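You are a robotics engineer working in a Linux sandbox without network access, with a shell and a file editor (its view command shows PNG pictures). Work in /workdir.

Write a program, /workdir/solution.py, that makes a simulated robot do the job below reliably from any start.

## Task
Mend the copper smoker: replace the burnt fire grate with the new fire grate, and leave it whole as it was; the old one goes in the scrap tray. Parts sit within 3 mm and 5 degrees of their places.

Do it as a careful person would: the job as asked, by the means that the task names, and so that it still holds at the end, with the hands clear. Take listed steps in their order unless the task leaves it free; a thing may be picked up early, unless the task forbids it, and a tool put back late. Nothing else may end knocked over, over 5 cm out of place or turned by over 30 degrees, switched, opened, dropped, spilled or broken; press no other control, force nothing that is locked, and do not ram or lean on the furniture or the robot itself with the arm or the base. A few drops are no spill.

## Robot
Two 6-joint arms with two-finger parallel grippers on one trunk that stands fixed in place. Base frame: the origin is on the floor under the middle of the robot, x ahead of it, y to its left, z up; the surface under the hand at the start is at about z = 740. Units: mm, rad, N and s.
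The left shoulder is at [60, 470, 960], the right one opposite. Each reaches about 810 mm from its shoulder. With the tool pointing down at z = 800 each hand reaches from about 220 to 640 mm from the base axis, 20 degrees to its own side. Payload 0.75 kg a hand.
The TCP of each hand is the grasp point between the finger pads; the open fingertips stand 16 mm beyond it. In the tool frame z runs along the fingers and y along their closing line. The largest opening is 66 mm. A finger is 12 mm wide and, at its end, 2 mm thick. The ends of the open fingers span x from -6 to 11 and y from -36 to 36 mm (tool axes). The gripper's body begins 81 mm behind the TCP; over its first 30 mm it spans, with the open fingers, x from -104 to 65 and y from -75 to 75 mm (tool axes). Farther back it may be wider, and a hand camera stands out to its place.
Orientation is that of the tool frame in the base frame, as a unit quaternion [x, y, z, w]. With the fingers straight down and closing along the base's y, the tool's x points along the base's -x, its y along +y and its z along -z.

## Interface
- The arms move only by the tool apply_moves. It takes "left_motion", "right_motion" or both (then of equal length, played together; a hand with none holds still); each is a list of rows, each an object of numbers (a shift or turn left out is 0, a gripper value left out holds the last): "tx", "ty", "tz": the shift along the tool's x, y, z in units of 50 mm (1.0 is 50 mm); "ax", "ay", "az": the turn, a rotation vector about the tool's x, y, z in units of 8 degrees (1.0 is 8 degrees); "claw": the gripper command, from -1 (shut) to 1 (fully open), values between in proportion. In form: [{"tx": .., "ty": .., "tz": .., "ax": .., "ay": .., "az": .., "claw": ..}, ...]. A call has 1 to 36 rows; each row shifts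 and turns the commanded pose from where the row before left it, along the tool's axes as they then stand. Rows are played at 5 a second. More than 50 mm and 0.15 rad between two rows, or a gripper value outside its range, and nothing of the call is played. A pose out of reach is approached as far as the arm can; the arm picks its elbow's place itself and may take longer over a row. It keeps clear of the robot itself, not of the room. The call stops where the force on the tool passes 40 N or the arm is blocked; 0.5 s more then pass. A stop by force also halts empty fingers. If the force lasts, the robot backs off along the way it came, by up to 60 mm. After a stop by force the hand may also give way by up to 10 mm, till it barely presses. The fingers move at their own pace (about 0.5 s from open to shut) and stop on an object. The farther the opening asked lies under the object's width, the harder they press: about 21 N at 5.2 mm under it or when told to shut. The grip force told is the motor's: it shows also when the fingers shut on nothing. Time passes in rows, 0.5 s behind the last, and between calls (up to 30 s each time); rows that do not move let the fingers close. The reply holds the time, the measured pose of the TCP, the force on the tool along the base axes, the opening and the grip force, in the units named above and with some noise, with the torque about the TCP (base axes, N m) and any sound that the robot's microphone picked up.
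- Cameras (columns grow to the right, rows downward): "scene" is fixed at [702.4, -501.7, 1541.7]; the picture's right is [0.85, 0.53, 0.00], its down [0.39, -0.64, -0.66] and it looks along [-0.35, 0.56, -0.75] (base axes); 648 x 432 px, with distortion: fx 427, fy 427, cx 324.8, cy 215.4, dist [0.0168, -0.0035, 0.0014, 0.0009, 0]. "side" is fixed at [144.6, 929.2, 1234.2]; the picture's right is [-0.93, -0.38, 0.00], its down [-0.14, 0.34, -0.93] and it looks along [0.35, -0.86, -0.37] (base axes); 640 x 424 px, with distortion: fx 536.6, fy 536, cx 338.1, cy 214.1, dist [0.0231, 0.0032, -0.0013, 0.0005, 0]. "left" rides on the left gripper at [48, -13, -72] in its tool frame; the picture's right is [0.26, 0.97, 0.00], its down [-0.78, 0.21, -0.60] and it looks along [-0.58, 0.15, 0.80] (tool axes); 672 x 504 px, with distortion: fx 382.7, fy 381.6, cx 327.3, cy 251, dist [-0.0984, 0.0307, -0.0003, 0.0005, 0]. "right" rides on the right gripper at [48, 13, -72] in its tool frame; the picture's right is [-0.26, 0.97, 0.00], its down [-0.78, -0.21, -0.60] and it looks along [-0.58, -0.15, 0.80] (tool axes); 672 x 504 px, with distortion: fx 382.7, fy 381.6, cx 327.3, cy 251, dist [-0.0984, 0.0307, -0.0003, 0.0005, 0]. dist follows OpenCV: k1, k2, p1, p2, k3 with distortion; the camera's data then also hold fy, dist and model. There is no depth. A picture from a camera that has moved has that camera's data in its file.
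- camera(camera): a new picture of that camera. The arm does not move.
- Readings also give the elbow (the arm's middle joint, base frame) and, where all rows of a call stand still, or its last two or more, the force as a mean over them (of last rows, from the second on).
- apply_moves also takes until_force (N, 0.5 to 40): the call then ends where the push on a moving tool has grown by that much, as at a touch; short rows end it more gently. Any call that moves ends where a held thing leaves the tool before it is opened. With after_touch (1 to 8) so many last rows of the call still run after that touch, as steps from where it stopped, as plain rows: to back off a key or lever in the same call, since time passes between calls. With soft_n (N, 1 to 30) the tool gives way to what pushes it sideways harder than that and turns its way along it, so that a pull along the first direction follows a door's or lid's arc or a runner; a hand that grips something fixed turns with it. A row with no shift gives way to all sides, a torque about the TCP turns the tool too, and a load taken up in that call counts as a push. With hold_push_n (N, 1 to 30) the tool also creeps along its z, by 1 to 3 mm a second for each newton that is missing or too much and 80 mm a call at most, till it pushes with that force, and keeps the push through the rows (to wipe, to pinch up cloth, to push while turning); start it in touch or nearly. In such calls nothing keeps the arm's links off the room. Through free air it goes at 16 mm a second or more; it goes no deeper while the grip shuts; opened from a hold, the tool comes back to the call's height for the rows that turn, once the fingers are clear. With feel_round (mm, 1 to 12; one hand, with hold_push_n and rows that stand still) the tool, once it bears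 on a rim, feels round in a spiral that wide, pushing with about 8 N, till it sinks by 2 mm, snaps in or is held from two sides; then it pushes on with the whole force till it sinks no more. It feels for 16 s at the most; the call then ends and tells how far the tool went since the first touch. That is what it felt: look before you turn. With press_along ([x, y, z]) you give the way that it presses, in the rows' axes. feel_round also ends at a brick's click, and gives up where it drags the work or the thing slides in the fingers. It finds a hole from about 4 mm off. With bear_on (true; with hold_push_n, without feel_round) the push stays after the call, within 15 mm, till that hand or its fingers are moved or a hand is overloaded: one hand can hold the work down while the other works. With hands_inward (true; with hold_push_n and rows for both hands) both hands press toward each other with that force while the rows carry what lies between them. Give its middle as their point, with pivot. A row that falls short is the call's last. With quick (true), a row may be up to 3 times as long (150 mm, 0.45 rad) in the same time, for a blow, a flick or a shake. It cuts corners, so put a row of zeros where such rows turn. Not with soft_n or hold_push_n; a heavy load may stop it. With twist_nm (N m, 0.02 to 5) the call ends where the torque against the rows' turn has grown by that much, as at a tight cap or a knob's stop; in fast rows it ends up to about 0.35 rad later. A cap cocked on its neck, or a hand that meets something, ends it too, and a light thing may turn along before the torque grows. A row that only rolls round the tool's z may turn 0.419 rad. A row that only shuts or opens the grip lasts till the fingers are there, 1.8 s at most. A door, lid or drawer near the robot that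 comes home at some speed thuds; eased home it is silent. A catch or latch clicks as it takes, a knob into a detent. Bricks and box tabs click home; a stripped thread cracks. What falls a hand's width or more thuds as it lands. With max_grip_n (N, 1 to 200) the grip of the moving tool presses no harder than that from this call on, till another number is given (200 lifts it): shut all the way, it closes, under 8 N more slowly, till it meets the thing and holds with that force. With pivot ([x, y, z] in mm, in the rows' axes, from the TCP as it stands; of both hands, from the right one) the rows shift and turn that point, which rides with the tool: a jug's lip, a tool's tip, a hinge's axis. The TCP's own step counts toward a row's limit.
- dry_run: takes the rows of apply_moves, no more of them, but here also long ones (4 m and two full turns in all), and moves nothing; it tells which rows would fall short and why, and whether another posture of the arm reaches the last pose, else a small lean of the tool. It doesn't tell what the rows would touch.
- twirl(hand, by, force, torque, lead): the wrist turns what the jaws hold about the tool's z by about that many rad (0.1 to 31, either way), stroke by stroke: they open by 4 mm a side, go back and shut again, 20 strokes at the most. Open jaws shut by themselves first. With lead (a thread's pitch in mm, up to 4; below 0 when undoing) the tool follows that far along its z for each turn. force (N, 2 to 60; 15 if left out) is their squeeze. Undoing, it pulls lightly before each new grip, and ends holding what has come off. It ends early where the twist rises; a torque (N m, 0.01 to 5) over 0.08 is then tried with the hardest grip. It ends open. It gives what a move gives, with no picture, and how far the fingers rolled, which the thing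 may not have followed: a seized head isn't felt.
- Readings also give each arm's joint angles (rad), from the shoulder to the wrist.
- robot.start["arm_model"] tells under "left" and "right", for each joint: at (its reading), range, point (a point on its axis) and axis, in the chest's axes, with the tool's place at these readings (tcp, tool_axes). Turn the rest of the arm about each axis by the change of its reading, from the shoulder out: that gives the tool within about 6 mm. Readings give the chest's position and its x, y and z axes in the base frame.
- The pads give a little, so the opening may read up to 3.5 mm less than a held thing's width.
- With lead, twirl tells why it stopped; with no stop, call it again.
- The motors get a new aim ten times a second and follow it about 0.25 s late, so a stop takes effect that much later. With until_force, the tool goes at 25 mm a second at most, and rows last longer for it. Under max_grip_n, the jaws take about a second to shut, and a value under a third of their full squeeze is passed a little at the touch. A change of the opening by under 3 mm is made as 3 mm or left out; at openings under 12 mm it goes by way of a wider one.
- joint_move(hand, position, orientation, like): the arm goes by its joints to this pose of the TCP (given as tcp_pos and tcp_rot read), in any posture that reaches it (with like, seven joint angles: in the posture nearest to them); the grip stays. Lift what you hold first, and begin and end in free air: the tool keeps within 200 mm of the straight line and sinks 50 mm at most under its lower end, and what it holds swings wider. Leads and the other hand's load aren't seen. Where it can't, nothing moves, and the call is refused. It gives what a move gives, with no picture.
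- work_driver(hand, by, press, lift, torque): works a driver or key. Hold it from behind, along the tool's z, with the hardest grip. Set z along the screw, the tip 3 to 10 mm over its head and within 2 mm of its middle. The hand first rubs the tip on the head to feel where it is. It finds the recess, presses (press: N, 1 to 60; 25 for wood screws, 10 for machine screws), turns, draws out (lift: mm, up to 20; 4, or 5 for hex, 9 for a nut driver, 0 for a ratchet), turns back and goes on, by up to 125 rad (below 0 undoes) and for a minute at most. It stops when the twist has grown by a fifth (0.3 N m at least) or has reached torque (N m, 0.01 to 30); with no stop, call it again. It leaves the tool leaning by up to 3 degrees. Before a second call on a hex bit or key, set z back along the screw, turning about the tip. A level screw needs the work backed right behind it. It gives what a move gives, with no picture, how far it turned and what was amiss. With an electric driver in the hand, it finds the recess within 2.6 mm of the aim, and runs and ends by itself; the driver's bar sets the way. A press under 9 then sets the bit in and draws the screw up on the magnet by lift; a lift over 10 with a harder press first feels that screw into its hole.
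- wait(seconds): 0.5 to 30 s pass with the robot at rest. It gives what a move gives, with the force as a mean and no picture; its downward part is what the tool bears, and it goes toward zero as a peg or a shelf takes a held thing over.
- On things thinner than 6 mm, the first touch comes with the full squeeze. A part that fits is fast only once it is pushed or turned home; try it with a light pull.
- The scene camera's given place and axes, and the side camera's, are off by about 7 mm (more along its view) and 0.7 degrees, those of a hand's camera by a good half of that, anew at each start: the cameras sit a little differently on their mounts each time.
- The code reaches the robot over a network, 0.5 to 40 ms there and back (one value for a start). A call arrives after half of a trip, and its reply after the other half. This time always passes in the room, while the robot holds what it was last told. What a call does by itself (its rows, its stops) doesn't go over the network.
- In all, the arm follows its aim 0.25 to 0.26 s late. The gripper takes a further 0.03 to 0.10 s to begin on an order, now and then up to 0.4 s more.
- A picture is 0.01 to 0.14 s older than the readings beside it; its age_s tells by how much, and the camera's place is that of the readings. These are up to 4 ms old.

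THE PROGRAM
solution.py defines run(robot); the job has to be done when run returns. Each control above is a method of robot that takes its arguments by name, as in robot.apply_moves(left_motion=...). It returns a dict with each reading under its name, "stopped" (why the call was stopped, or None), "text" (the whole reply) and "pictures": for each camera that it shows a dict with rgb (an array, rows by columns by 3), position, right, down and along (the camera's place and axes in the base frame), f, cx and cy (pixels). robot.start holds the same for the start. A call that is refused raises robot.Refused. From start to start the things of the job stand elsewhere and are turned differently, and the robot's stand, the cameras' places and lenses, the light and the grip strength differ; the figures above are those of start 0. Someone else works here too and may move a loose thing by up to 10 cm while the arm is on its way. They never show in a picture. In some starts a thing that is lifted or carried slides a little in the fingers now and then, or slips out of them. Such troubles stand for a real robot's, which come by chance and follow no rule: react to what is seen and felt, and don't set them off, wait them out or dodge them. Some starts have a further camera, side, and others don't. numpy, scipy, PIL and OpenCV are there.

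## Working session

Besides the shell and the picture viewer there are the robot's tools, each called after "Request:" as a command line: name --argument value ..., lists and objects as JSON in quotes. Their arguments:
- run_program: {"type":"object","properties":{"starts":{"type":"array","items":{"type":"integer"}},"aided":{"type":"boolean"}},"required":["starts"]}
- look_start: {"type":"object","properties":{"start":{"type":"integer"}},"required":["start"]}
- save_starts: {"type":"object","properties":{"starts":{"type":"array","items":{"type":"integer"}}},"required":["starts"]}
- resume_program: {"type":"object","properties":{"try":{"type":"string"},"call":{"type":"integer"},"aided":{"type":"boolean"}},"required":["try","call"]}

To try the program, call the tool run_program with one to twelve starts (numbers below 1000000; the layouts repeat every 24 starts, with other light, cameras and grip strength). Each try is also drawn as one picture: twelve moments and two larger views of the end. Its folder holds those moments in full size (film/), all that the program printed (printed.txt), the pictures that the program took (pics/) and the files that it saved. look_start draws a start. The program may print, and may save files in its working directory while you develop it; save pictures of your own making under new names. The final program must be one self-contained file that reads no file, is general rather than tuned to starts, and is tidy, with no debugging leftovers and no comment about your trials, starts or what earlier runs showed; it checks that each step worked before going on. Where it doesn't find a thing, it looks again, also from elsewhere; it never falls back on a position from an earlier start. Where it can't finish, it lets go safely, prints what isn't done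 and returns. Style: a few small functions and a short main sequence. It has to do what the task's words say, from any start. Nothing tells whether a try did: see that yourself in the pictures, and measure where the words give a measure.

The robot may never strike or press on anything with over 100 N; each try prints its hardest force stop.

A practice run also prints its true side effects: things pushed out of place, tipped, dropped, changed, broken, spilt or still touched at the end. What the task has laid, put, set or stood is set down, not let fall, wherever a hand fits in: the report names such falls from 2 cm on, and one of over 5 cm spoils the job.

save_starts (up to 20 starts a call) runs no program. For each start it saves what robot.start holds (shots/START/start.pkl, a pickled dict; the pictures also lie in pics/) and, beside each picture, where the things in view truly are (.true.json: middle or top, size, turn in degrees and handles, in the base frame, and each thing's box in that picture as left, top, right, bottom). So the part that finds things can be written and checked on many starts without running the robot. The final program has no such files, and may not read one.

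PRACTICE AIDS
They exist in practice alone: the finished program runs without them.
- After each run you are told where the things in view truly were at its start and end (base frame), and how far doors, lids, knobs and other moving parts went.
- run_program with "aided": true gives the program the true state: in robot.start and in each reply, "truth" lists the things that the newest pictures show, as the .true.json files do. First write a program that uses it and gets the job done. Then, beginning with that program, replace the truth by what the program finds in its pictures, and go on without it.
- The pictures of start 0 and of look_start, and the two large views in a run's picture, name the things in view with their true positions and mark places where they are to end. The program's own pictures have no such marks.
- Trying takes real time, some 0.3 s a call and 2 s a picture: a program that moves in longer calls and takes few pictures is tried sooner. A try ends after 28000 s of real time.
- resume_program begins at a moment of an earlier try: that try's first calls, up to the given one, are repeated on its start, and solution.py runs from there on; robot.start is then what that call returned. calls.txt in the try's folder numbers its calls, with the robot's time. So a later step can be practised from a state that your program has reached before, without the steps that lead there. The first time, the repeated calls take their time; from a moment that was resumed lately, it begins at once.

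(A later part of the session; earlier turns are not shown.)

View /workdir/runs/087_start129/film.png

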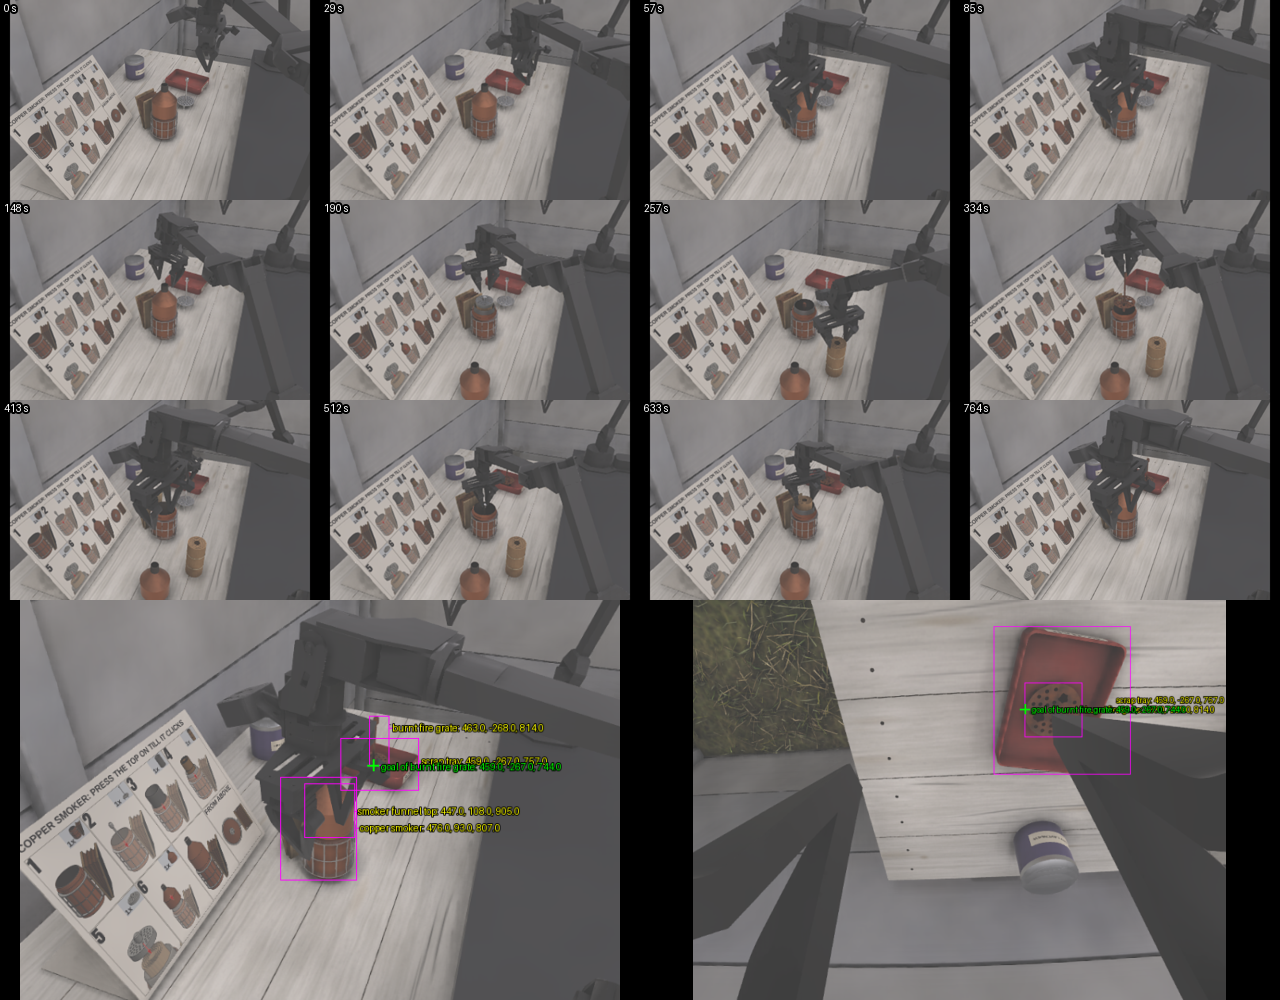

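```bash
cd /workdir && tail -12 runs/087_start129/calls.txt | cut -c1-400; cat dev/i_main.py; wc -l dev/?_*.py
```

```text
398 745.6 s apply_moves
399 746.6 s apply_moves
400 748.3 s apply_moves
401 749.4 s apply_moves
402 750.5 s apply_moves
403 751.7 s apply_moves
404 752.6 s apply_moves
405 755.4 s apply_moves
406 757.5 s apply_moves
407 759.2 s apply_moves
408 759.3 s camera
409 764.1 s apply_moves
from h_job import *


# ---------------------------------------------------------------- the job

def look_over(robot):
    """Surveys the table, from other heights too if need be. Returns the bench, or None if something is missing."""
    ear = Ear()
    arms = [Arm(robot, side, ear) for side in ("left", "right")]
    for rise in RISES:
        try:
            bench = Bench(arms, *survey(arms, rise))
            if bench.complete:
                return bench
        except (*MISHAPS, robot.Refused) as trouble:
            print(f"Mishap in the survey: {trouble}")
            for arm in arms:
                arm.anchor()
        print('INCOMPLETE')  #dbg
    return None


def clear_hands(bench):
    """Sets down what a hand still holds and takes both hands out of the way."""
    for arm in bench.arms * 2:
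        try:
            if arm.load:
                leave(bench, arm)
            rest(bench, arm)
        except (*MISHAPS, arm.robot.Refused) as trouble:
            print(f"Mishap: {trouble}")


def report(bench):
    places = [(bench.old, "tray")] + [(thing, "smoker") for thing in (bench.new, *bench.layers)]
    undone = [f"the {thing.name} is not in place in the {site}" for thing, site in places if thing.site != site]
    print("Not done: " + "; ".join(undone) + "." if undone else "Done: the smoker is whole, with its new grate, and the burnt one is in the tray.")


def run(robot):
    bench = look_over(robot)
    if bench is None:
        print("Not done: the smoker, the new grate and the scrap tray were not all found; nothing was moved.")
        return
    mend(bench)
    clear_hands(bench)
    report(bench)
    96 dev/a_kin.py
   151 dev/b_see.py
   152 dev/c_cal.py
   137 dev/c_cal_old.py
   255 dev/d_arm.py
   225 dev/e_part.py
    77 dev/f_table.py
   332 dev/g_plan.py
   479 dev/h_job.py
    47 dev/i_main.py
    43 dev/t_cal.py
    63 dev/t_dims.py
    27 dev/t_false.py
    12 dev/t_feat.py
    12 dev/t_feat2.py
    11 dev/t_find.py
    40 dev/t_fits.py
    22 dev/t_fric.py
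    22 dev/t_hold2.py
    14 dev/t_hunt2.py
    18 dev/t_lay.py
    21 dev/t_lin.py
    18 dev/t_lin2.py
    21 dev/t_lin3.py
    12 dev/t_ly.py
    22 dev/t_mc.py
    21 dev/t_mc2.py
    33 dev/t_mc3.py
    21 dev/t_mc4.py
    11 dev/t_mem.py
    11 dev/t_mk.py
    50 dev/t_plan.py
    11 dev/t_plane.py
    14 dev/t_refit.py
    11 dev/t_scale.py
    18 dev/t_side.py
    13 dev/t_stiff.py
    12 dev/t_tab.py
    10 dev/t_view.py
    19 dev/t_z.py
  2584 total
```

```bash
cd /workdir && cat dev/h_job.py
```

```text
from g_plan import *
from collections import Counter
from copy import copy
from functools import partial
from dv import say  #dbg
import dv  #dbg


# ---------------------------------------------------------------- finding things again

VIEWPOINTS = [(20, 0, 75), (120, 0, 150), (60, 90, 130), (60, -90, 130)]
CLOSE_BY = [(380, 63, 1060, 27, -20, 0), (440, 66, 1045, 30, -14, 8), (400, 55, 1050, 50, -16, -8), (300, 55, 1080, 32, -20, 0)]
SIDE_VIEWS = [(20, -115), (60, 120), (100, 105), (-30, -110), (100, -80)]


def resting(bench, thing):
    """Its pose if it stands upright on what is under it."""
    return frame([*thing.place[:2], bench.ground(thing)[1]])


def recognise(bench, thing, view, reach=0, enough=SURE):
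    """Updates where the thing stands, along with what it stands in. Says whether the picture shows it."""
    stack = bench.stack() if thing in bench.stack() else [thing]
    lead = thing if thing in bench.layers or thing.perch else stack[0]
    pose, share = lead.search_near([view], resting(bench, lead), 6, bench.near(lead))
    say('rec', lead, pose, share, views=[view], others=bench.near(lead))  #dbg
    if share < SURE + 0.1 and reach:
        far = lead.search([view], resting(bench, lead), (reach, reach), bench.near(lead))
        pose, share = far if far[1] > max(share + 0.05, CERTAIN) else (pose, share)
        say('WIDE', lead, *far, views=[view], others=bench.near(lead))  #dbg
    if share < enough:
        return False
    shift = (pose[:3, 3] - lead.place) * [1, 1, 0]
    for part in stack:
        part.pose = pose if part is lead else shifted(part.pose, shift * (np.linalg.norm(shift) > 2.5))
    for part in [t for t in stack if t in (bench.body, thing) and t is not lead]:
        pose, share = part.search_near([view], resting(bench, part), 4, bench.near(part))
        say(' +', part, pose, share, views=[view], others=bench.near(part))  #dbg
        if share > FAINT:
            part.pose = pose
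        elif part is thing:
            return False
    return True


def rest(bench, arm):
    if level(arm.pose[:3, 3], arm.home[:3, 3]) > 20:
        travel(bench, arm, arm.home)


def call_on(bench, arm):
    """Takes the other arm out of this one's way."""
    for other in bench.arms:
        if other is not arm:
            rest(bench, other)
    bench.busy = arm


def viewpoint(arm, point, back, aside, up):
    heading = arm.bearing(point)
    return frame(point + turn(UP * heading) @ [-back, aside, up], hand_axes(heading))


def check_tray(bench, arm, view):
    """Says whether the tray is where it was. In doubt it looks from farther off, and follows the tray if that has been moved."""
    votes = [redness(view, bench.old)]
    say(f'tray {tray_share(votes[0], bench.tray):.2f} of {tray_share(abs(votes[0]), bench.tray):.2f}', bench.old)  #dbg
    if tray_share(votes[0], bench.tray) > 0.5 * tray_share(np.abs(votes[0]), bench.tray) + 0.01:
        return True
    for offset in VIEWPOINTS[1:]:
        travel(bench, arm, freed(bench, arm, viewpoint(arm, bench.tray[:3, 3] + UP * 140, *offset)), rest=2)
        votes.append(redness(arm.look(), bench.old))
    tray, share = find_tray(pooled(votes))
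    say(f'TRAY {tray_share(pooled(votes), bench.tray):.2f}', bench.old, tray, share, bench.tray)  #dbg
    if share < max(tray_share(pooled(votes), bench.tray) + 0.1, 0.3):
        return True
    bench.tray = tray
    return False


def locate(bench, arm, thing):
    """Looks at the thing with the empty hand, from further places if need be, till it is seen where it was expected."""
    offsets = list(VIEWPOINTS)
    for count in range(7):
        expected, head = thing.place, resting(bench, thing)[:3, 3] + UP * thing.height
        travel(bench, arm, freed(bench, arm, viewpoint(arm, head, *offsets[0])), claw=1, rest=2)
        view = arm.look()
        if not recognise(bench, thing, view, 200 if count else 120):
            offsets.append(offsets.pop(0))
        elif level(thing.place, expected) < 20:
            if bench.ground(thing)[0] == "tray":
                check_tray(bench, arm, view)
            thing.site = bench.site_of(thing)
            return
    thing.site = "lost"
    raise Trouble(f"the {thing.name} is not where it was")


def suspects(bench, views, last, others):
    """Places on the table near the last one, or near a change that the other things do not account for."""
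    changed = (changes(bench.first, views) >= 0) & (np.abs(CELLS - MIDDLE[:2]) < [270, 680]).all(-1)
    for other in others:
        changed &= level(CELLS, other.place) > other.radius + 22
    away = cv2.distanceTransform(1 - cv2.erode(np.uint8(changed), np.ones((4, 4))), cv2.DIST_L2, 5) * CELL
    return CELLS[::2, ::2][np.minimum(away, level(CELLS, last) - 40)[::2, ::2] < 56]


def hunt(bench, thing, views):
    """Finds a thing that has gone astray: in or on the smoker, standing on the table, or fallen over."""
    last, others = np.r_[thing.place[:2], TABLE], [t for t in bench.things if t is not thing and t.site != "lost"]
    thing.pose, thing.perch = bench.body.pose, 0
    close = showing(views, thing.place + UP * 130)[:14]
    seated, *perched = (thing.search(close, shifted(thing.pose, UP * height), (20, 20), others) for height in (thing.seat, *thing.gates))
    finds = [(seated[0], seated[1] + 0.1), *perched]
    thing.pose = frame(0)
    for place, reach in ((last, (200, 200)), (MIDDLE, (280, 680))):
        if best(finds)[1] < CERTAIN:
            finds.append(thing.search(views, frame(place), reach, others))
    if best(finds)[1] < CERTAIN and thing.tilts:
        finds.append(thing.search_fallen(views, suspects(bench, views, last, others), others))
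    pose, share = best(finds)
    for f in finds: say('hunt', thing, *f)  #dbg
    thing.pose = pose if share > SURE else frame(last)
    if share <= SURE:
        raise Impasse(f"the {thing.name} is nowhere to be seen")
    if pose[2, 2] > 0.5:
        thing.site, thing.perch = None, (pose[2, 3] - TABLE) * (pose[2, 3] > TABLE + thing.seat + 6)
    else:
        thing.site = "tray" if thing is bench.old and bench.in_tray(thing.middle) else "lying"
        if thing.tube:
            thing.pose = min(pose, pose @ upended(thing.height), key=lambda either: level(either[:3, 3], last))


def take_stock(bench):
    """Looks over the whole table again and finds whatever is not where it was."""
    views, rise = [], RISES[bench.searches % len(RISES)]
    bench.searches += 1
    for arm in bench.arms:
        call_on(bench, arm)
        rest(bench, arm)
        for pose in lookouts(arm, SURVEY + CLOSE_BY, rise):
            arm.go(pose, step=30, claw=1, rest=2)
            views.append(arm.look())
    dv.dump((views, bench), f'stock{bench.searches}.pkl')  #dbg
    bench.bellows, bench.bare = find_bellows(views, bench.body.place), np.maximum(bench.bare, bare_table(views))
    for thing in bench.things:
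        if thing.site in ("table", "lying", "askew") and thing.fit(views, thing.pose, [3, 3, 3, 0.01, 0.01], bench.near(thing))[1] < SURE:
            thing.site = "lost"
    for thing in bench.things:
        if thing.site == "lost":
            hunt(bench, thing, views)
            say(f'FOUND {thing.site}', thing, arm=arm)  #dbg


def check_hold(bench, arm):
    """Sees how the load lies in the fingers now. Returns the picture."""
    view, thing = arm.look(), arm.load
    pose, share = thing.search_in_hand(view, view.tool @ arm.hold, bench.near(thing))
    say('hold', thing, pose, share, view.tool @ arm.hold, arm, [view], bench.near(thing))  #dbg
    if share > LIKELY:
        arm.hold = np.linalg.inv(view.tool) @ pose
        thing.pose = arm.pose @ arm.hold
    return view


def sight(bench, arm, view, pose):
    """How many points of the smoker's rim the loaded hand would see from this pose."""
    view, load, body = copy(view), copy(arm.load), bench.body
    view.pose, load.pose = pose @ arm.build.mount(), pose @ arm.hold
    points = body.edges(body.pose, view.eye, [load if t is arm.load else t for t in bench.near(body)])[0]
    return sample(view.free, view.pixels(carry(body.pose, points))).sum() if len(points) else 0


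def look_past_load(bench, arm, view, heading, slack):
    """Finds the smoker with the loaded hand, from where the load hides least of it.

    Such a slanted view is less exact than one from above, so a shift under `slack` is not believed."""
    known = bench.body.pose
    above = hand_for(arm.hold, bench.body.place, heading, TABLE + arm.load.gates[0] + MARGIN + 5)
    poses = [freed(bench, arm, shifted(above, turn(UP * heading) @ [-back, aside * arm.sign, 0])) for back, aside in SIDE_VIEWS]
    for pose in sorted(poses, key=lambda pose: -sight(bench, arm, view, pose))[:4]:
        travel(bench, arm, pose, step=18, rest=2)
        if recognise(bench, bench.body, check_hold(bench, arm), 120):
            if level(bench.body.place, known[:3, 3]) < slack:
                bench.body.pose = known
            return
    raise Trouble("the smoker is not to be seen")


# ---------------------------------------------------------------- taking and putting

PLUCKS = (9, 10, 12, 12, 15, 20, 30, 30, 45, 50, 60, 60, 75, 75)


def heading_for(bench, arm, thing, place, hold, lift=LOW):
    heading = bench.heading(arm, thing, place, hold, lift)
    if heading is None:
        raise Trouble(f"the {arm.side} hand cannot hold the {thing.name} at {place.round()}")
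    return heading


def draw_out(bench, arm, start):
    """Goes straight up from this pose till the fingers and their load are clear."""
    up = HOVER
    if arm.load:
        foot = (start @ arm.hold)[:3, 3]
        up = TABLE - foot[2] + (arm.load.gates[0] + MARGIN if level(foot, bench.body.place) < 60 else LOW)
    while up > 0 and arm.line([shifted(start, UP * up)], 25) is None:
        up -= 3
    for height, step in ((min(up, 16), 3), (up, 7)):
        if start[2, 3] + height > arm.pose[2, 3] + 6:
            arm.go(shifted(start, UP * height), step=step, free=False)


def lift_top(bench, arm, start):
    """Plucks the top off its catch, gently at first, since the smoker is light, and lifts it clear.

    The catch takes again if the top lingers on its seat, so every try ends pulling.
    The last tries dip and rise without a pause, which tugs hardest when the smoker is just over the table."""
    for up in PLUCKS[1:]:
        if bench.ear.latched:
            down = np.append(np.arange(arm.pose[2, 3] - start[2, 3], 3, -4)[1:], [3, 3]) if up < 50 else [0]
            aims = [arm.strain(shifted(start, UP * height), -0.1) for height in down]
            arm.play([*aims, arm.strain(shifted(start, UP * up), 1)], quick=True)
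            say(f'pull{up}', arm.load, arm.pose, arm.width, start, arm)  #dbg
    if not bench.ear.latched:
        draw_out(bench, arm, start)
    if bench.ear.latched:
        raise Impasse("the funnel top does not come off")


def close_on(arm, thing, grip, *way, pluck=False):
    """Goes through these poses with open fingers and grips the thing; with `pluck` it pulls at once."""
    arm.grip(grip.opening)
    arm.go(*way, step=6)
    arm.settle(way[-1], PAD)
    arm.hold, thing.site = np.linalg.inv(arm.pose) @ thing.pose, None
    arm.grip(0, [arm.strain(shifted(way[-1], UP * PLUCKS[0]), 1)] if pluck else [], max_grip_n=grip.squeeze)
    say('grip', thing, arm.pose @ arm.hold, arm.width, thing.pose, arm)  #dbg
    if abs(arm.width - grip.width) > grip.leeway or arm.width < 0.3 * grip.width:
        raise Trouble(f"the fingers missed the {thing.name}")
    arm.load, arm.pinch, thing.perch = thing, grip, 0


def take(bench, arm, thing, lean):
    """Grips the thing and lifts it clear. Returns the picture of it in the hand."""
    planned, hold = thing.place, grasp(arm, thing.grip, lean)
    locate(bench, arm, thing)
    if level(thing.place, planned) > 20:
        raise Trouble(f"the {thing.name} has been moved")
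    heading = heading_for(bench, arm, thing, thing.place, hold)
    travel(bench, arm, shifted(hand_for(hold, thing.place, heading), UP * HOVER * np.cos(lean)), step=15, rest=2)
    if not recognise(bench, thing, arm.look(), enough=SURE if lean < 0.6 else LIKELY):
        raise Trouble(f"the {thing.name} is no longer under the hand")
    pose = hand_for(hold, thing.place, heading)
    thing.pose = thing.pose @ frame(0, turn(UP * heading))
    if thing is bench.layers[-1] and bench.in_smoker(thing.place):
        close_on(arm, thing, thing.grip, shifted(pose, UP * 20), pose, pluck=True)
        lift_top(bench, arm, pose)
    else:
        close_on(arm, thing, thing.grip, shifted(pose, UP * 20), pose)
        draw_out(bench, arm, arm.pose)
    return check_hold(bench, arm)


def lower(arm, place, heading, height, slack=4, free=False):
    """Lets the load down to this height; a long way begins with a short trial. Says whether it sank freely."""
    now = arm.load.place[2]
    for stop, step in [(now - 10, 2.5), (height, 7)] if now - height > 25 else [(height, 2.5)]:
        arm.go(hand_for(arm.hold, place, heading, stop), step=step, free=free)
        say('low', arm.load, arm.load.pose, arm.width, frame([*place[:2], stop]), arm)  #dbg
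        if arm.load.place[2] > stop + slack:
            return False
    return True


def press_home(arm, place, heading):
    """Pushes the load straight down, harder and harder, till it snaps in. Says whether it did."""
    for force in np.arange(1, 24, 1.5):
        if arm.ear.latched or arm.force[2] > 32:
            break
        arm.play([arm.strain(hand_for(arm.hold, place, heading, arm.load.place[2]), -force)], rest=2)
        say(f'press{force}', arm.load, arm.load.pose, arm.width, frame(place), arm)  #dbg
    return arm.ear.latched


def let_go(arm, away=UP):
    arm.load = None
    arm.go(arm.pose, free=False)
    arm.grip(arm.pinch.opening)
    arm.go(shifted(arm.pose, away * HOVER), step=7, free=False)


def leave(bench, arm):
    """Lets the load straight down onto what is under it."""
    lower(arm, arm.load.place.copy(), heading_of(arm.load.pose), bench.ground(arm.load)[1])
    let_go(arm)


def set_down(bench, arm, place):
    thing = arm.load
    heading = heading_for(bench, arm, thing, place, arm.hold)
    above = hand_for(arm.hold, place, heading, place[2] + LOW)
    travel(bench, arm, above, step=18, rest=2)
    if bench.ground(thing)[0] == "tray":
        if not check_tray(bench, arm, arm.look()):
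            raise Trouble("the tray has been moved")
        travel(bench, arm, above, step=18, rest=2)
    for _ in range(3):
        check_hold(bench, arm)
        if lower(arm, place, heading, place[2] + 8, free=True) and lower(arm, place, heading, place[2], 8):
            return let_go(arm)
        arm.go(shifted(arm.pose, UP * 12), step=4, free=False)
    raise Trouble(f"the {thing.name} does not come down")


def park(bench, arm):
    """Sets the load down on the handiest spot that the hand can reach with it."""
    for place in bench.spots(arm.load, [arm]):
        if bench.heading(arm, arm.load, place, arm.hold) is not None:
            return set_down(bench, arm, place)
    raise Impasse(f"there is no place for the {arm.load.name}")


def lift_fallen(bench, thing, grip, arm, hand, hold):
    """Comes down to a lying thing, looking at it on the way, grips it and lifts it."""
    say(f'RAISE {arm.side} {hand[:3, 3].round()} {hand[:3, 2].round(2)} {grip.height}', thing)  #dbg
    call_on(bench, arm)
    arm.grip(grip.opening)
    thing.pose, seen = hand @ hold, False
    for move, up in ((partial(travel, bench, arm), STAND_OFF), (arm.go, 0)):
        move(shifted(thing.pose @ np.linalg.inv(hold) @ frame(-UP * HOVER), UP * up), step=12, rest=2)
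        view = arm.look()
        pose, share = thing.search_lying([view], thing.pose, bench.near(thing))
        say('lying', thing, pose, share, views=[view], others=bench.near(thing))  #dbg
        if share > LIKELY:
            thing.pose, seen = pose, True
    if not seen:
        thing.site = "lost"
        raise Trouble(f"the {thing.name} no longer lies under the hand")
    close_on(arm, thing, grip, thing.pose @ np.linalg.inv(hold))
    arm.go(shifted(arm.pose, UP * LOW), step=6, free=False)


def stand_up(bench, thing):
    """Stands a fallen thing on the table again. If its head is out of reach, it is only laid another way round."""
    way = next(raisings(bench, thing, thing.pose, thing.grip), None)
    if way:
        lift_fallen(bench, thing, thing.grip, *way)
        park(bench, bench.busy)
        locate(bench, bench.busy, thing)
        say(f'TRUTH {thing.site}', thing, arm=bench.busy)  #dbg
    else:
        (tail, arm, *way), laid = turning(bench, thing)
        lift_fallen(bench, thing, tail, arm, *way)
        travel(bench, arm, shifted(laid, UP * LOW), step=15)
        arm.go(shifted(laid, UP * 10), shifted(laid, UP * 2), step=4, free=False)
        thing.site = "lying"
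        let_go(arm, -laid[:3, 2])
        arm.go(shifted(arm.pose, UP * STAND_OFF))
        say(f'TRUTH {thing.site}', thing, arm=bench.busy)  #dbg


def line_up(bench, arm, heading, height):
    """Centres the load over the smoker at this height, by a picture that shows both."""
    if arm.load.place[2] < height - 2:
        arm.go(shifted(arm.pose, UP * (height + 2 - arm.load.place[2])), step=3, free=False)
    recognise(bench, bench.body, check_hold(bench, arm) if height > TABLE + min(arm.load.gates) else arm.look())
    above = hand_for(arm.hold, bench.aim, heading, height - 2)
    arm.go(above, step=2, free=False)
    arm.settle(above, arm.hold[:3, 3])


def sink(bench, arm, heading, above, below, aside):
    """Lowers the load from one height to the other, again and again till it ends centred. Says whether it got down."""
    for count in range(5):
        line_up(bench, arm, heading, above)
        if not lower(arm, bench.aim, heading, below, 3.2):
            bench.misses += 1
        elif count >= 2 or level(arm.load.place, bench.aim) < aside:
            return True
    return False


def thread(bench, arm, heading):
    """Lowers the load into the smoker, aimed anew above each narrow place. Says whether it went home."""
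    thing = arm.load
    stages = [(gate + 7, gate - 5, 2.5) for gate in TABLE + np.array(thing.gates)]
    if thing is not bench.layers[-1]:
        stages.append((TABLE + thing.seat + 7, TABLE + thing.seat + 1, 1.3))
    for above, below, aside in stages:
        if not (lower(arm, bench.aim, heading, min(above, arm.load.place[2]), free=True) and sink(bench, arm, heading, above, below, aside)):
            return False
    return thing is not bench.layers[-1] or press_home(arm, bench.aim, heading)


def check_grip(arm):
    if carry(np.linalg.inv(arm.hold), PAD)[2] > arm.pinch.height + 9.5:
        raise Trouble(f"the {arm.load.name} has slid too far in the fingers")


def insert(bench, arm, view):
    thing, body, bench.misses = arm.load, bench.body, 0
    for slack in (3, 0, 0, 0):
        check_grip(arm)
        heading = heading_for(bench, arm, thing, body.place + UP * thing.seat, arm.hold)
        look_past_load(bench, arm, view, heading, slack)
        check_grip(arm)
        travel(bench, arm, hand_for(arm.hold, body.place, heading, TABLE + thing.gates[0] + MARGIN), step=12, rest=2)
        view = check_hold(bench, arm)
        if thread(bench, arm, heading):
            let_go(arm)
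            thing.tries += 1
            return
        draw_out(bench, arm, arm.pose)
    raise Trouble(f"the {thing.name} does not go in")


def carry_on(bench, thing, target):
    """Carries the thing to its target, or to a spot on the way there, and checks how it stands."""
    arm, lean, place = bench.plan(thing, target)
    say(f'PLAN {arm.side} {np.degrees(lean):.0f} {place.round()}', thing)  #dbg
    call_on(bench, arm)
    if bench.in_smoker(place) and bench.stack() == [bench.body]:
        locate(bench, arm, bench.body)
    view = take(bench, arm, thing, lean)
    if bench.in_smoker(place):
        insert(bench, arm, view)
    else:
        set_down(bench, arm, place)
    locate(bench, arm, thing)
    say(f'TRUTH {thing.site}', thing, arm=arm)  #dbg


def recover(bench, stuck):
    """After a mishap: frees the hand, sets down what it holds and finds what has gone astray."""
    arm = bench.busy
    if arm.load is bench.layers[-1] and bench.ear.latched:
        leave(bench, arm)
    if not arm.load:
        arm.grip(min(arm.width + 12, 66))
    if arm.load or room_for(bench, arm, arm.pose) < 5:
        draw_out(bench, arm, arm.pose)
    arm.anchor()
    if arm.load:
        check_hold(bench, arm)
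        park(bench, arm)
    for thing in bench.things:
        if thing.site is None:
            thing.site = "lost" if thing.place[2] > TABLE + thing.gates[0] - 20 else None
            thing.pose = resting(bench, thing)
    if stuck or any(thing.site == "lost" for thing in bench.things):
        take_stock(bench)
    for thing in bench.things:
        if thing.site is None:
            arm = bench.busy if level(bench.busy.chain.shoulder, thing.place) < 680 else bench.nearest(thing.place)[0]
            call_on(bench, arm)
            locate(bench, arm, thing)
            say(f'FOUND {thing.site}', thing, arm=arm)  #dbg


def mend(bench):
    """Does step after step till the smoker is whole again or too much has gone wrong."""
    patience, mishap, mishaps = 100, None, Counter()
    while patience > 0:
        try:
            if mishap:
                recover(bench, isinstance(mishap, Impasse) or mishaps[str(mishap)] % 3 == 0)
            mishap, step = None, bench.next_step()
            if step is None:
                return
            dv.step(bench)  #dbg
            stand_up(bench, step[0]) if step[1] == "upright" else carry_on(bench, *step)
        except (*MISHAPS, bench.busy.robot.Refused) as trouble:
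            print(f"Mishap: {trouble}")
            say(f'MISHAP {trouble}', bench.body)  #dbg
            mishap = trouble
            mishaps[str(mishap)] += 1
        patience -= 20 if isinstance(mishap, Impasse) else 3 if mishap else 1
```

Request:
run_program --starts '[131,132,133,134,135,136,137,138]'

```text
start 131: the program ran to its end; ended at 767 s after 424 calls; force stops 0; side effects: none; picture: runs/088_start131/film.png
truly, at the start (base frame, mm): copper smoker middle [468.0, 89.0, 807.0], turned -23.0 degrees; new fire grate middle [460.0, -55.0, 810.0], turned -13.0 degrees; smoker funnel top middle [437.0, 102.0, 905.0], turned -23.0 degrees; scrap tray top [414.0, -223.0, 744.0], turned -75.0 degrees; scrap tray middle [414.0, -223.0, 757.0], turned -75.0 degrees; smoker leaflet middle [589.0, 505.0, 873.0], turned -107.0 degrees
truly, at the end (base frame, mm): copper smoker middle [467.0, 89.0, 807.0], turned -23.0 degrees; new fire grate middle [436.0, 102.0, 814.0], turned 29.0 degrees; fuel cartridge middle [438.0, 103.0, 829.0], turned -23.0 degrees; spark screen middle [437.0, 103.0, 898.0], turned -25.0 degrees; smoker funnel top middle [436.0, 102.0, 905.0], turned -23.0 degrees; burnt fire grate middle [417.0, -222.0, 814.0], turned -75.0 degrees; scrap tray top [414.0, -223.0, 744.0], turned -75.0 degrees; smoker leaflet middle [589.0, 505.0, 873.0], turned -107.0 degrees; scrap tray middle [414.0, -223.0, 757.0], turned -75.0 degrees
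Done: the smoker is whole, with its new grate, and the burnt one is in the tray.

start 132: the program ran to its end; ended at 813 s after 453 calls; force stops 0; side effects: none; picture: runs/088_start132/film.png
truly, at the start (base frame, mm): copper smoker middle [445.0, 57.0, 807.0], turned -49.0 degrees; new fire grate middle [615.0, 24.0, 810.0], turned 158.0 degrees; smoker funnel top middle [423.0, 82.0, 905.0], turned -49.0 degrees; scrap tray top [510.0, -170.0, 744.0], turned -114.0 degrees; scrap tray middle [510.0, -170.0, 757.0], turned -114.0 degrees
truly, at the end (base frame, mm): copper smoker middle [444.0, 59.0, 807.0], turned -50.0 degrees; new fire grate middle [421.0, 85.0, 814.0], turned 162.0 degrees; fuel cartridge middle [423.0, 84.0, 829.0], turned -49.0 degrees; spark screen middle [424.0, 85.0, 898.0], turned -50.0 degrees; smoker funnel top middle [423.0, 84.0, 905.0], turned -49.0 degrees; burnt fire grate middle [512.0, -170.0, 814.0], turned -81.0 degrees; scrap tray top [510.0, -170.0, 744.0], turned -114.0 degrees
Done: the smoker is whole, with its new grate, and the burnt one is in the tray.

start 133: the program ran to its end; ended at 735 s after 393 calls; force stops 0; side effects: none; picture: runs/088_start133/film.png
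truly, at the start (base frame, mm): copper smoker middle [369.0, 215.0, 807.0], turned -23.0 degrees; new fire grate middle [359.0, -7.0, 810.0], turned 26.0 degrees; fuel cartridge middle [338.0, 228.0, 829.0], turned -23.0 degrees; spark screen middle [338.0, 228.0, 898.0], turned -23.0 degrees; smoker funnel top middle [338.0, 228.0, 905.0], turned -23.0 degrees; scrap tray top [477.0, -265.0, 744.0], turned -106.0 degrees; scrap tray middle [477.0, -265.0, 757.0], turned -106.0 degrees
truly, at the end (base frame, mm): copper smoker middle [369.0, 216.0, 807.0], turned -24.0 degrees; new fire grate middle [338.0, 230.0, 814.0], turned 42.0 degrees; fuel cartridge middle [339.0, 229.0, 829.0], turned -23.0 degrees; spark screen middle [339.0, 229.0, 898.0], turned -24.0 degrees; smoker funnel top middle [338.0, 229.0, 905.0], turned -23.0 degrees; burnt fire grate middle [480.0, -267.0, 814.0], turned -91.0 degrees; scrap tray top [477.0, -265.0, 744.0], turned -106.0 degrees; scrap tray middle [477.0, -265.0, 757.0], turned -106.0 degrees; smoker leaflet middle [686.0, 265.0, 873.0], turned -81.0 degrees
Done: the smoker is whole, with its new grate, and the burnt one is in the tray.

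start 134: the program ran to its end; ended at 1433 s after 720 calls; force stops 1, the hardest at 45 N; side effects: none; picture: runs/088_start134/film.png
truly, at the start (base frame, mm): copper smoker middle [442.0, 125.0, 807.0], turned 25.0 degrees; new fire grate middle [391.0, -102.0, 810.0], turned 66.0 degrees; smoker funnel top middle [412.0, 110.0, 905.0], turned 25.0 degrees; scrap tray top [496.0, -255.0, 744.0], turned -86.0 degrees; scrap tray middle [496.0, -255.0, 757.0], turned -86.0 degrees
truly, at the end (base frame, mm): copper smoker middle [372.0, 168.0, 807.0], turned 61.0 degrees; new fire grate middle [355.0, 140.0, 814.0], turned 103.0 degrees; fuel cartridge middle [356.0, 139.0, 829.0], turned 24.0 degrees; spark screen middle [356.0, 138.0, 898.0], turned 26.0 degrees; smoker funnel top middle [356.0, 139.0, 905.0], turned 4.0 degrees; burnt fire grate middle [499.0, -254.0, 814.0], turned -39.0 degrees; scrap tray top [496.0, -255.0, 744.0], turned -86.0 degrees; scrap tray middle [496.0, -255.0, 757.0], turned -86.0 degrees; smoker leaflet middle [690.0, 435.0, 873.0], turned -89.0 degrees
Mishap: the liner slipped out of the fingers
Mishap: no hand can get at the fallen liner
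Mishap: the right arm was stopped in row 2 (right hand): the force on the tool passed its limit at 45 N (the readings are from after the stop)
Mishap: the right arm cannot reach [366.  48. 809.]
Mishap: the liner slipped out of the fingers
Mishap: the burnt grate has been moved
Done: the smoker is whole, with its new grate, and the burnt one is in the tray.

start 135: the program ran to its end; ended at 776 s after 437 calls; force stops 0; side effects: none; picture: runs/088_start135/film.png
truly, at the start (base frame, mm): copper smoker middle [428.0, 56.0, 807.0], turned 15.0 degrees; new fire grate middle [534.0, -170.0, 810.0], turned 17.0 degrees; smoker funnel top middle [396.0, 48.0, 905.0], turned 15.0 degrees; scrap tray top [446.0, -405.0, 744.0], turned -93.0 degrees; scrap tray middle [446.0, -405.0, 757.0], turned -93.0 degrees; smoker leaflet middle [681.0, 301.0, 873.0], turned -81.0 degrees
truly, at the end (base frame, mm): copper smoker middle [420.0, 55.0, 807.0], turned 15.0 degrees; new fire grate middle [387.0, 46.0, 814.0], turned 64.0 degrees; fuel cartridge middle [388.0, 48.0, 829.0], turned 13.0 degrees; spark screen middle [387.0, 46.0, 898.0], turned 26.0 degrees; smoker funnel top middle [388.0, 47.0, 905.0], turned 15.0 degrees; burnt fire grate middle [448.0, -405.0, 814.0], turned -56.0 degrees; scrap tray top [446.0, -405.0, 744.0], turned -93.0 degrees; scrap tray middle [446.0, -405.0, 757.0], turned -93.0 degrees; smoker leaflet middle [681.0, 301.0, 873.0], turned -81.0 degrees
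Mishap: the spark screen is no longer under the hand
Mishap: the spark screen has been moved
Done: the smoker is whole, with its new grate, and the burnt one is in the tray.

start 136: the program ran to its end; ended at 962 s after 552 calls; force stops 0; side effects: none; picture: runs/088_start136/film.png
truly, at the start (base frame, mm): copper smoker middle [454.0, 116.0, 807.0], turned -16.0 degrees; new fire grate middle [573.0, -72.0, 810.0], turned -171.0 degrees; smoker funnel top middle [422.0, 125.0, 905.0], turned -16.0 degrees; scrap tray top [422.0, -335.0, 744.0], turned -62.0 degrees; scrap tray middle [422.0, -335.0, 757.0], turned -62.0 degrees
truly, at the end (base frame, mm): copper smoker middle [448.0, 121.0, 807.0], turned -11.0 degrees; new fire grate middle [415.0, 127.0, 814.0], turned -126.0 degrees; fuel cartridge middle [415.0, 126.0, 829.0], turned -16.0 degrees; spark screen middle [416.0, 128.0, 898.0], turned -25.0 degrees; smoker funnel top middle [415.0, 127.0, 905.0], turned -19.0 degrees; burnt fire grate middle [424.0, -335.0, 814.0], turned -72.0 degrees; scrap tray top [422.0, -335.0, 744.0], turned -62.0 degrees; scrap tray middle [422.0, -335.0, 757.0], turned -62.0 degrees
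Mishap: the right hand cannot hold the new grate at [570. -77. 740.]
Done: the smoker is whole, with its new grate, and the burnt one is in the tray.

start 137: the program ran to its end; ended at 676 s after 362 calls; force stops 0; side effects: none; picture: runs/088_start137/film.png
truly, at the start (base frame, mm): copper smoker middle [372.0, 154.0, 807.0], turned -5.0 degrees; new fire grate middle [252.0, -3.0, 810.0], turned 174.0 degrees; fuel cartridge middle [339.0, 157.0, 829.0], turned -5.0 degrees; spark screen middle [339.0, 157.0, 898.0], turned -5.0 degrees; smoker funnel top middle [339.0, 157.0, 905.0], turned -5.0 degrees; scrap tray top [387.0, -143.0, 744.0], turned -94.0 degrees; scrap tray middle [387.0, -143.0, 757.0], turned -94.0 degrees; dry lavender tin middle [690.0, -100.0, 790.0], turned -102.0 degrees; smoker leaflet middle [527.0, 553.0, 873.0], turned -100.0 degrees
truly, at the end (base frame, mm): copper smoker middle [372.0, 154.0, 807.0], turned -5.0 degrees; new fire grate middle [339.0, 158.0, 814.0], turned -166.0 degrees; fuel cartridge middle [338.0, 158.0, 829.0], turned -4.0 degrees; spark screen middle [338.0, 158.0, 898.0], turned -5.0 degrees; smoker funnel top middle [338.0, 157.0, 905.0], turned -5.0 degrees; burnt fire grate middle [389.0, -142.0, 814.0], turned -28.0 degrees; scrap tray top [387.0, -143.0, 744.0], turned -94.0 degrees; smoker leaflet middle [527.0, 553.0, 873.0], turned -100.0 degrees; scrap tray middle [387.0, -143.0, 757.0], turned -94.0 degrees
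Done: the smoker is whole, with its new grate, and the burnt one is in the tray.

start 138: the program ran to its end; ended at 1231 s after 541 calls; force stops 0; side effects: none; picture: runs/088_start138/film.png
truly, at the start (base frame, mm): copper smoker middle [444.0, 216.0, 807.0], turned -26.0 degrees; new fire grate middle [597.0, 40.0, 810.0], turned 45.0 degrees; smoker funnel top middle [413.0, 230.0, 905.0], turned -26.0 degrees; scrap tray top [411.0, -15.0, 744.0], turned -169.0 degrees; scrap tray middle [411.0, -15.0, 757.0], turned -169.0 degrees
truly, at the end (base frame, mm): copper smoker middle [443.0, 216.0, 808.0], turned -25.0 degrees; new fire grate middle [318.0, 758.0, 764.0], turned -164.0 degrees; steel fire liner middle [291.0, 373.0, 796.0], turned -12.0 degrees; fuel cartridge middle [449.0, 647.0, 805.0], turned 37.0 degrees; spark screen middle [498.0, 421.0, 754.0], turned 7.0 degrees; smoker funnel top middle [370.0, 486.0, 797.0], turned 93.0 degrees; burnt fire grate middle [410.0, 6.0, 814.0], turned -43.0 degrees; scrap tray top [411.0, -15.0, 744.0], turned -169.0 degrees
Mishap: the new grate slipped out of the fingers
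Mishap: the new grate is nowhere to be seen
Mishap: the new grate is nowhere to be seen
Mishap: the new grate is nowhere to be seen
Mishap: the new grate is nowhere to be seen
Mishap: the new grate is nowhere to be seen
Not done: the new grate is not in place in the smoker; the liner is not in place in the smoker; the fuel cartridge is not in place in the smoker; the spark screen is not in place in the smoker; the funnel top is not in place in the smoker.
```

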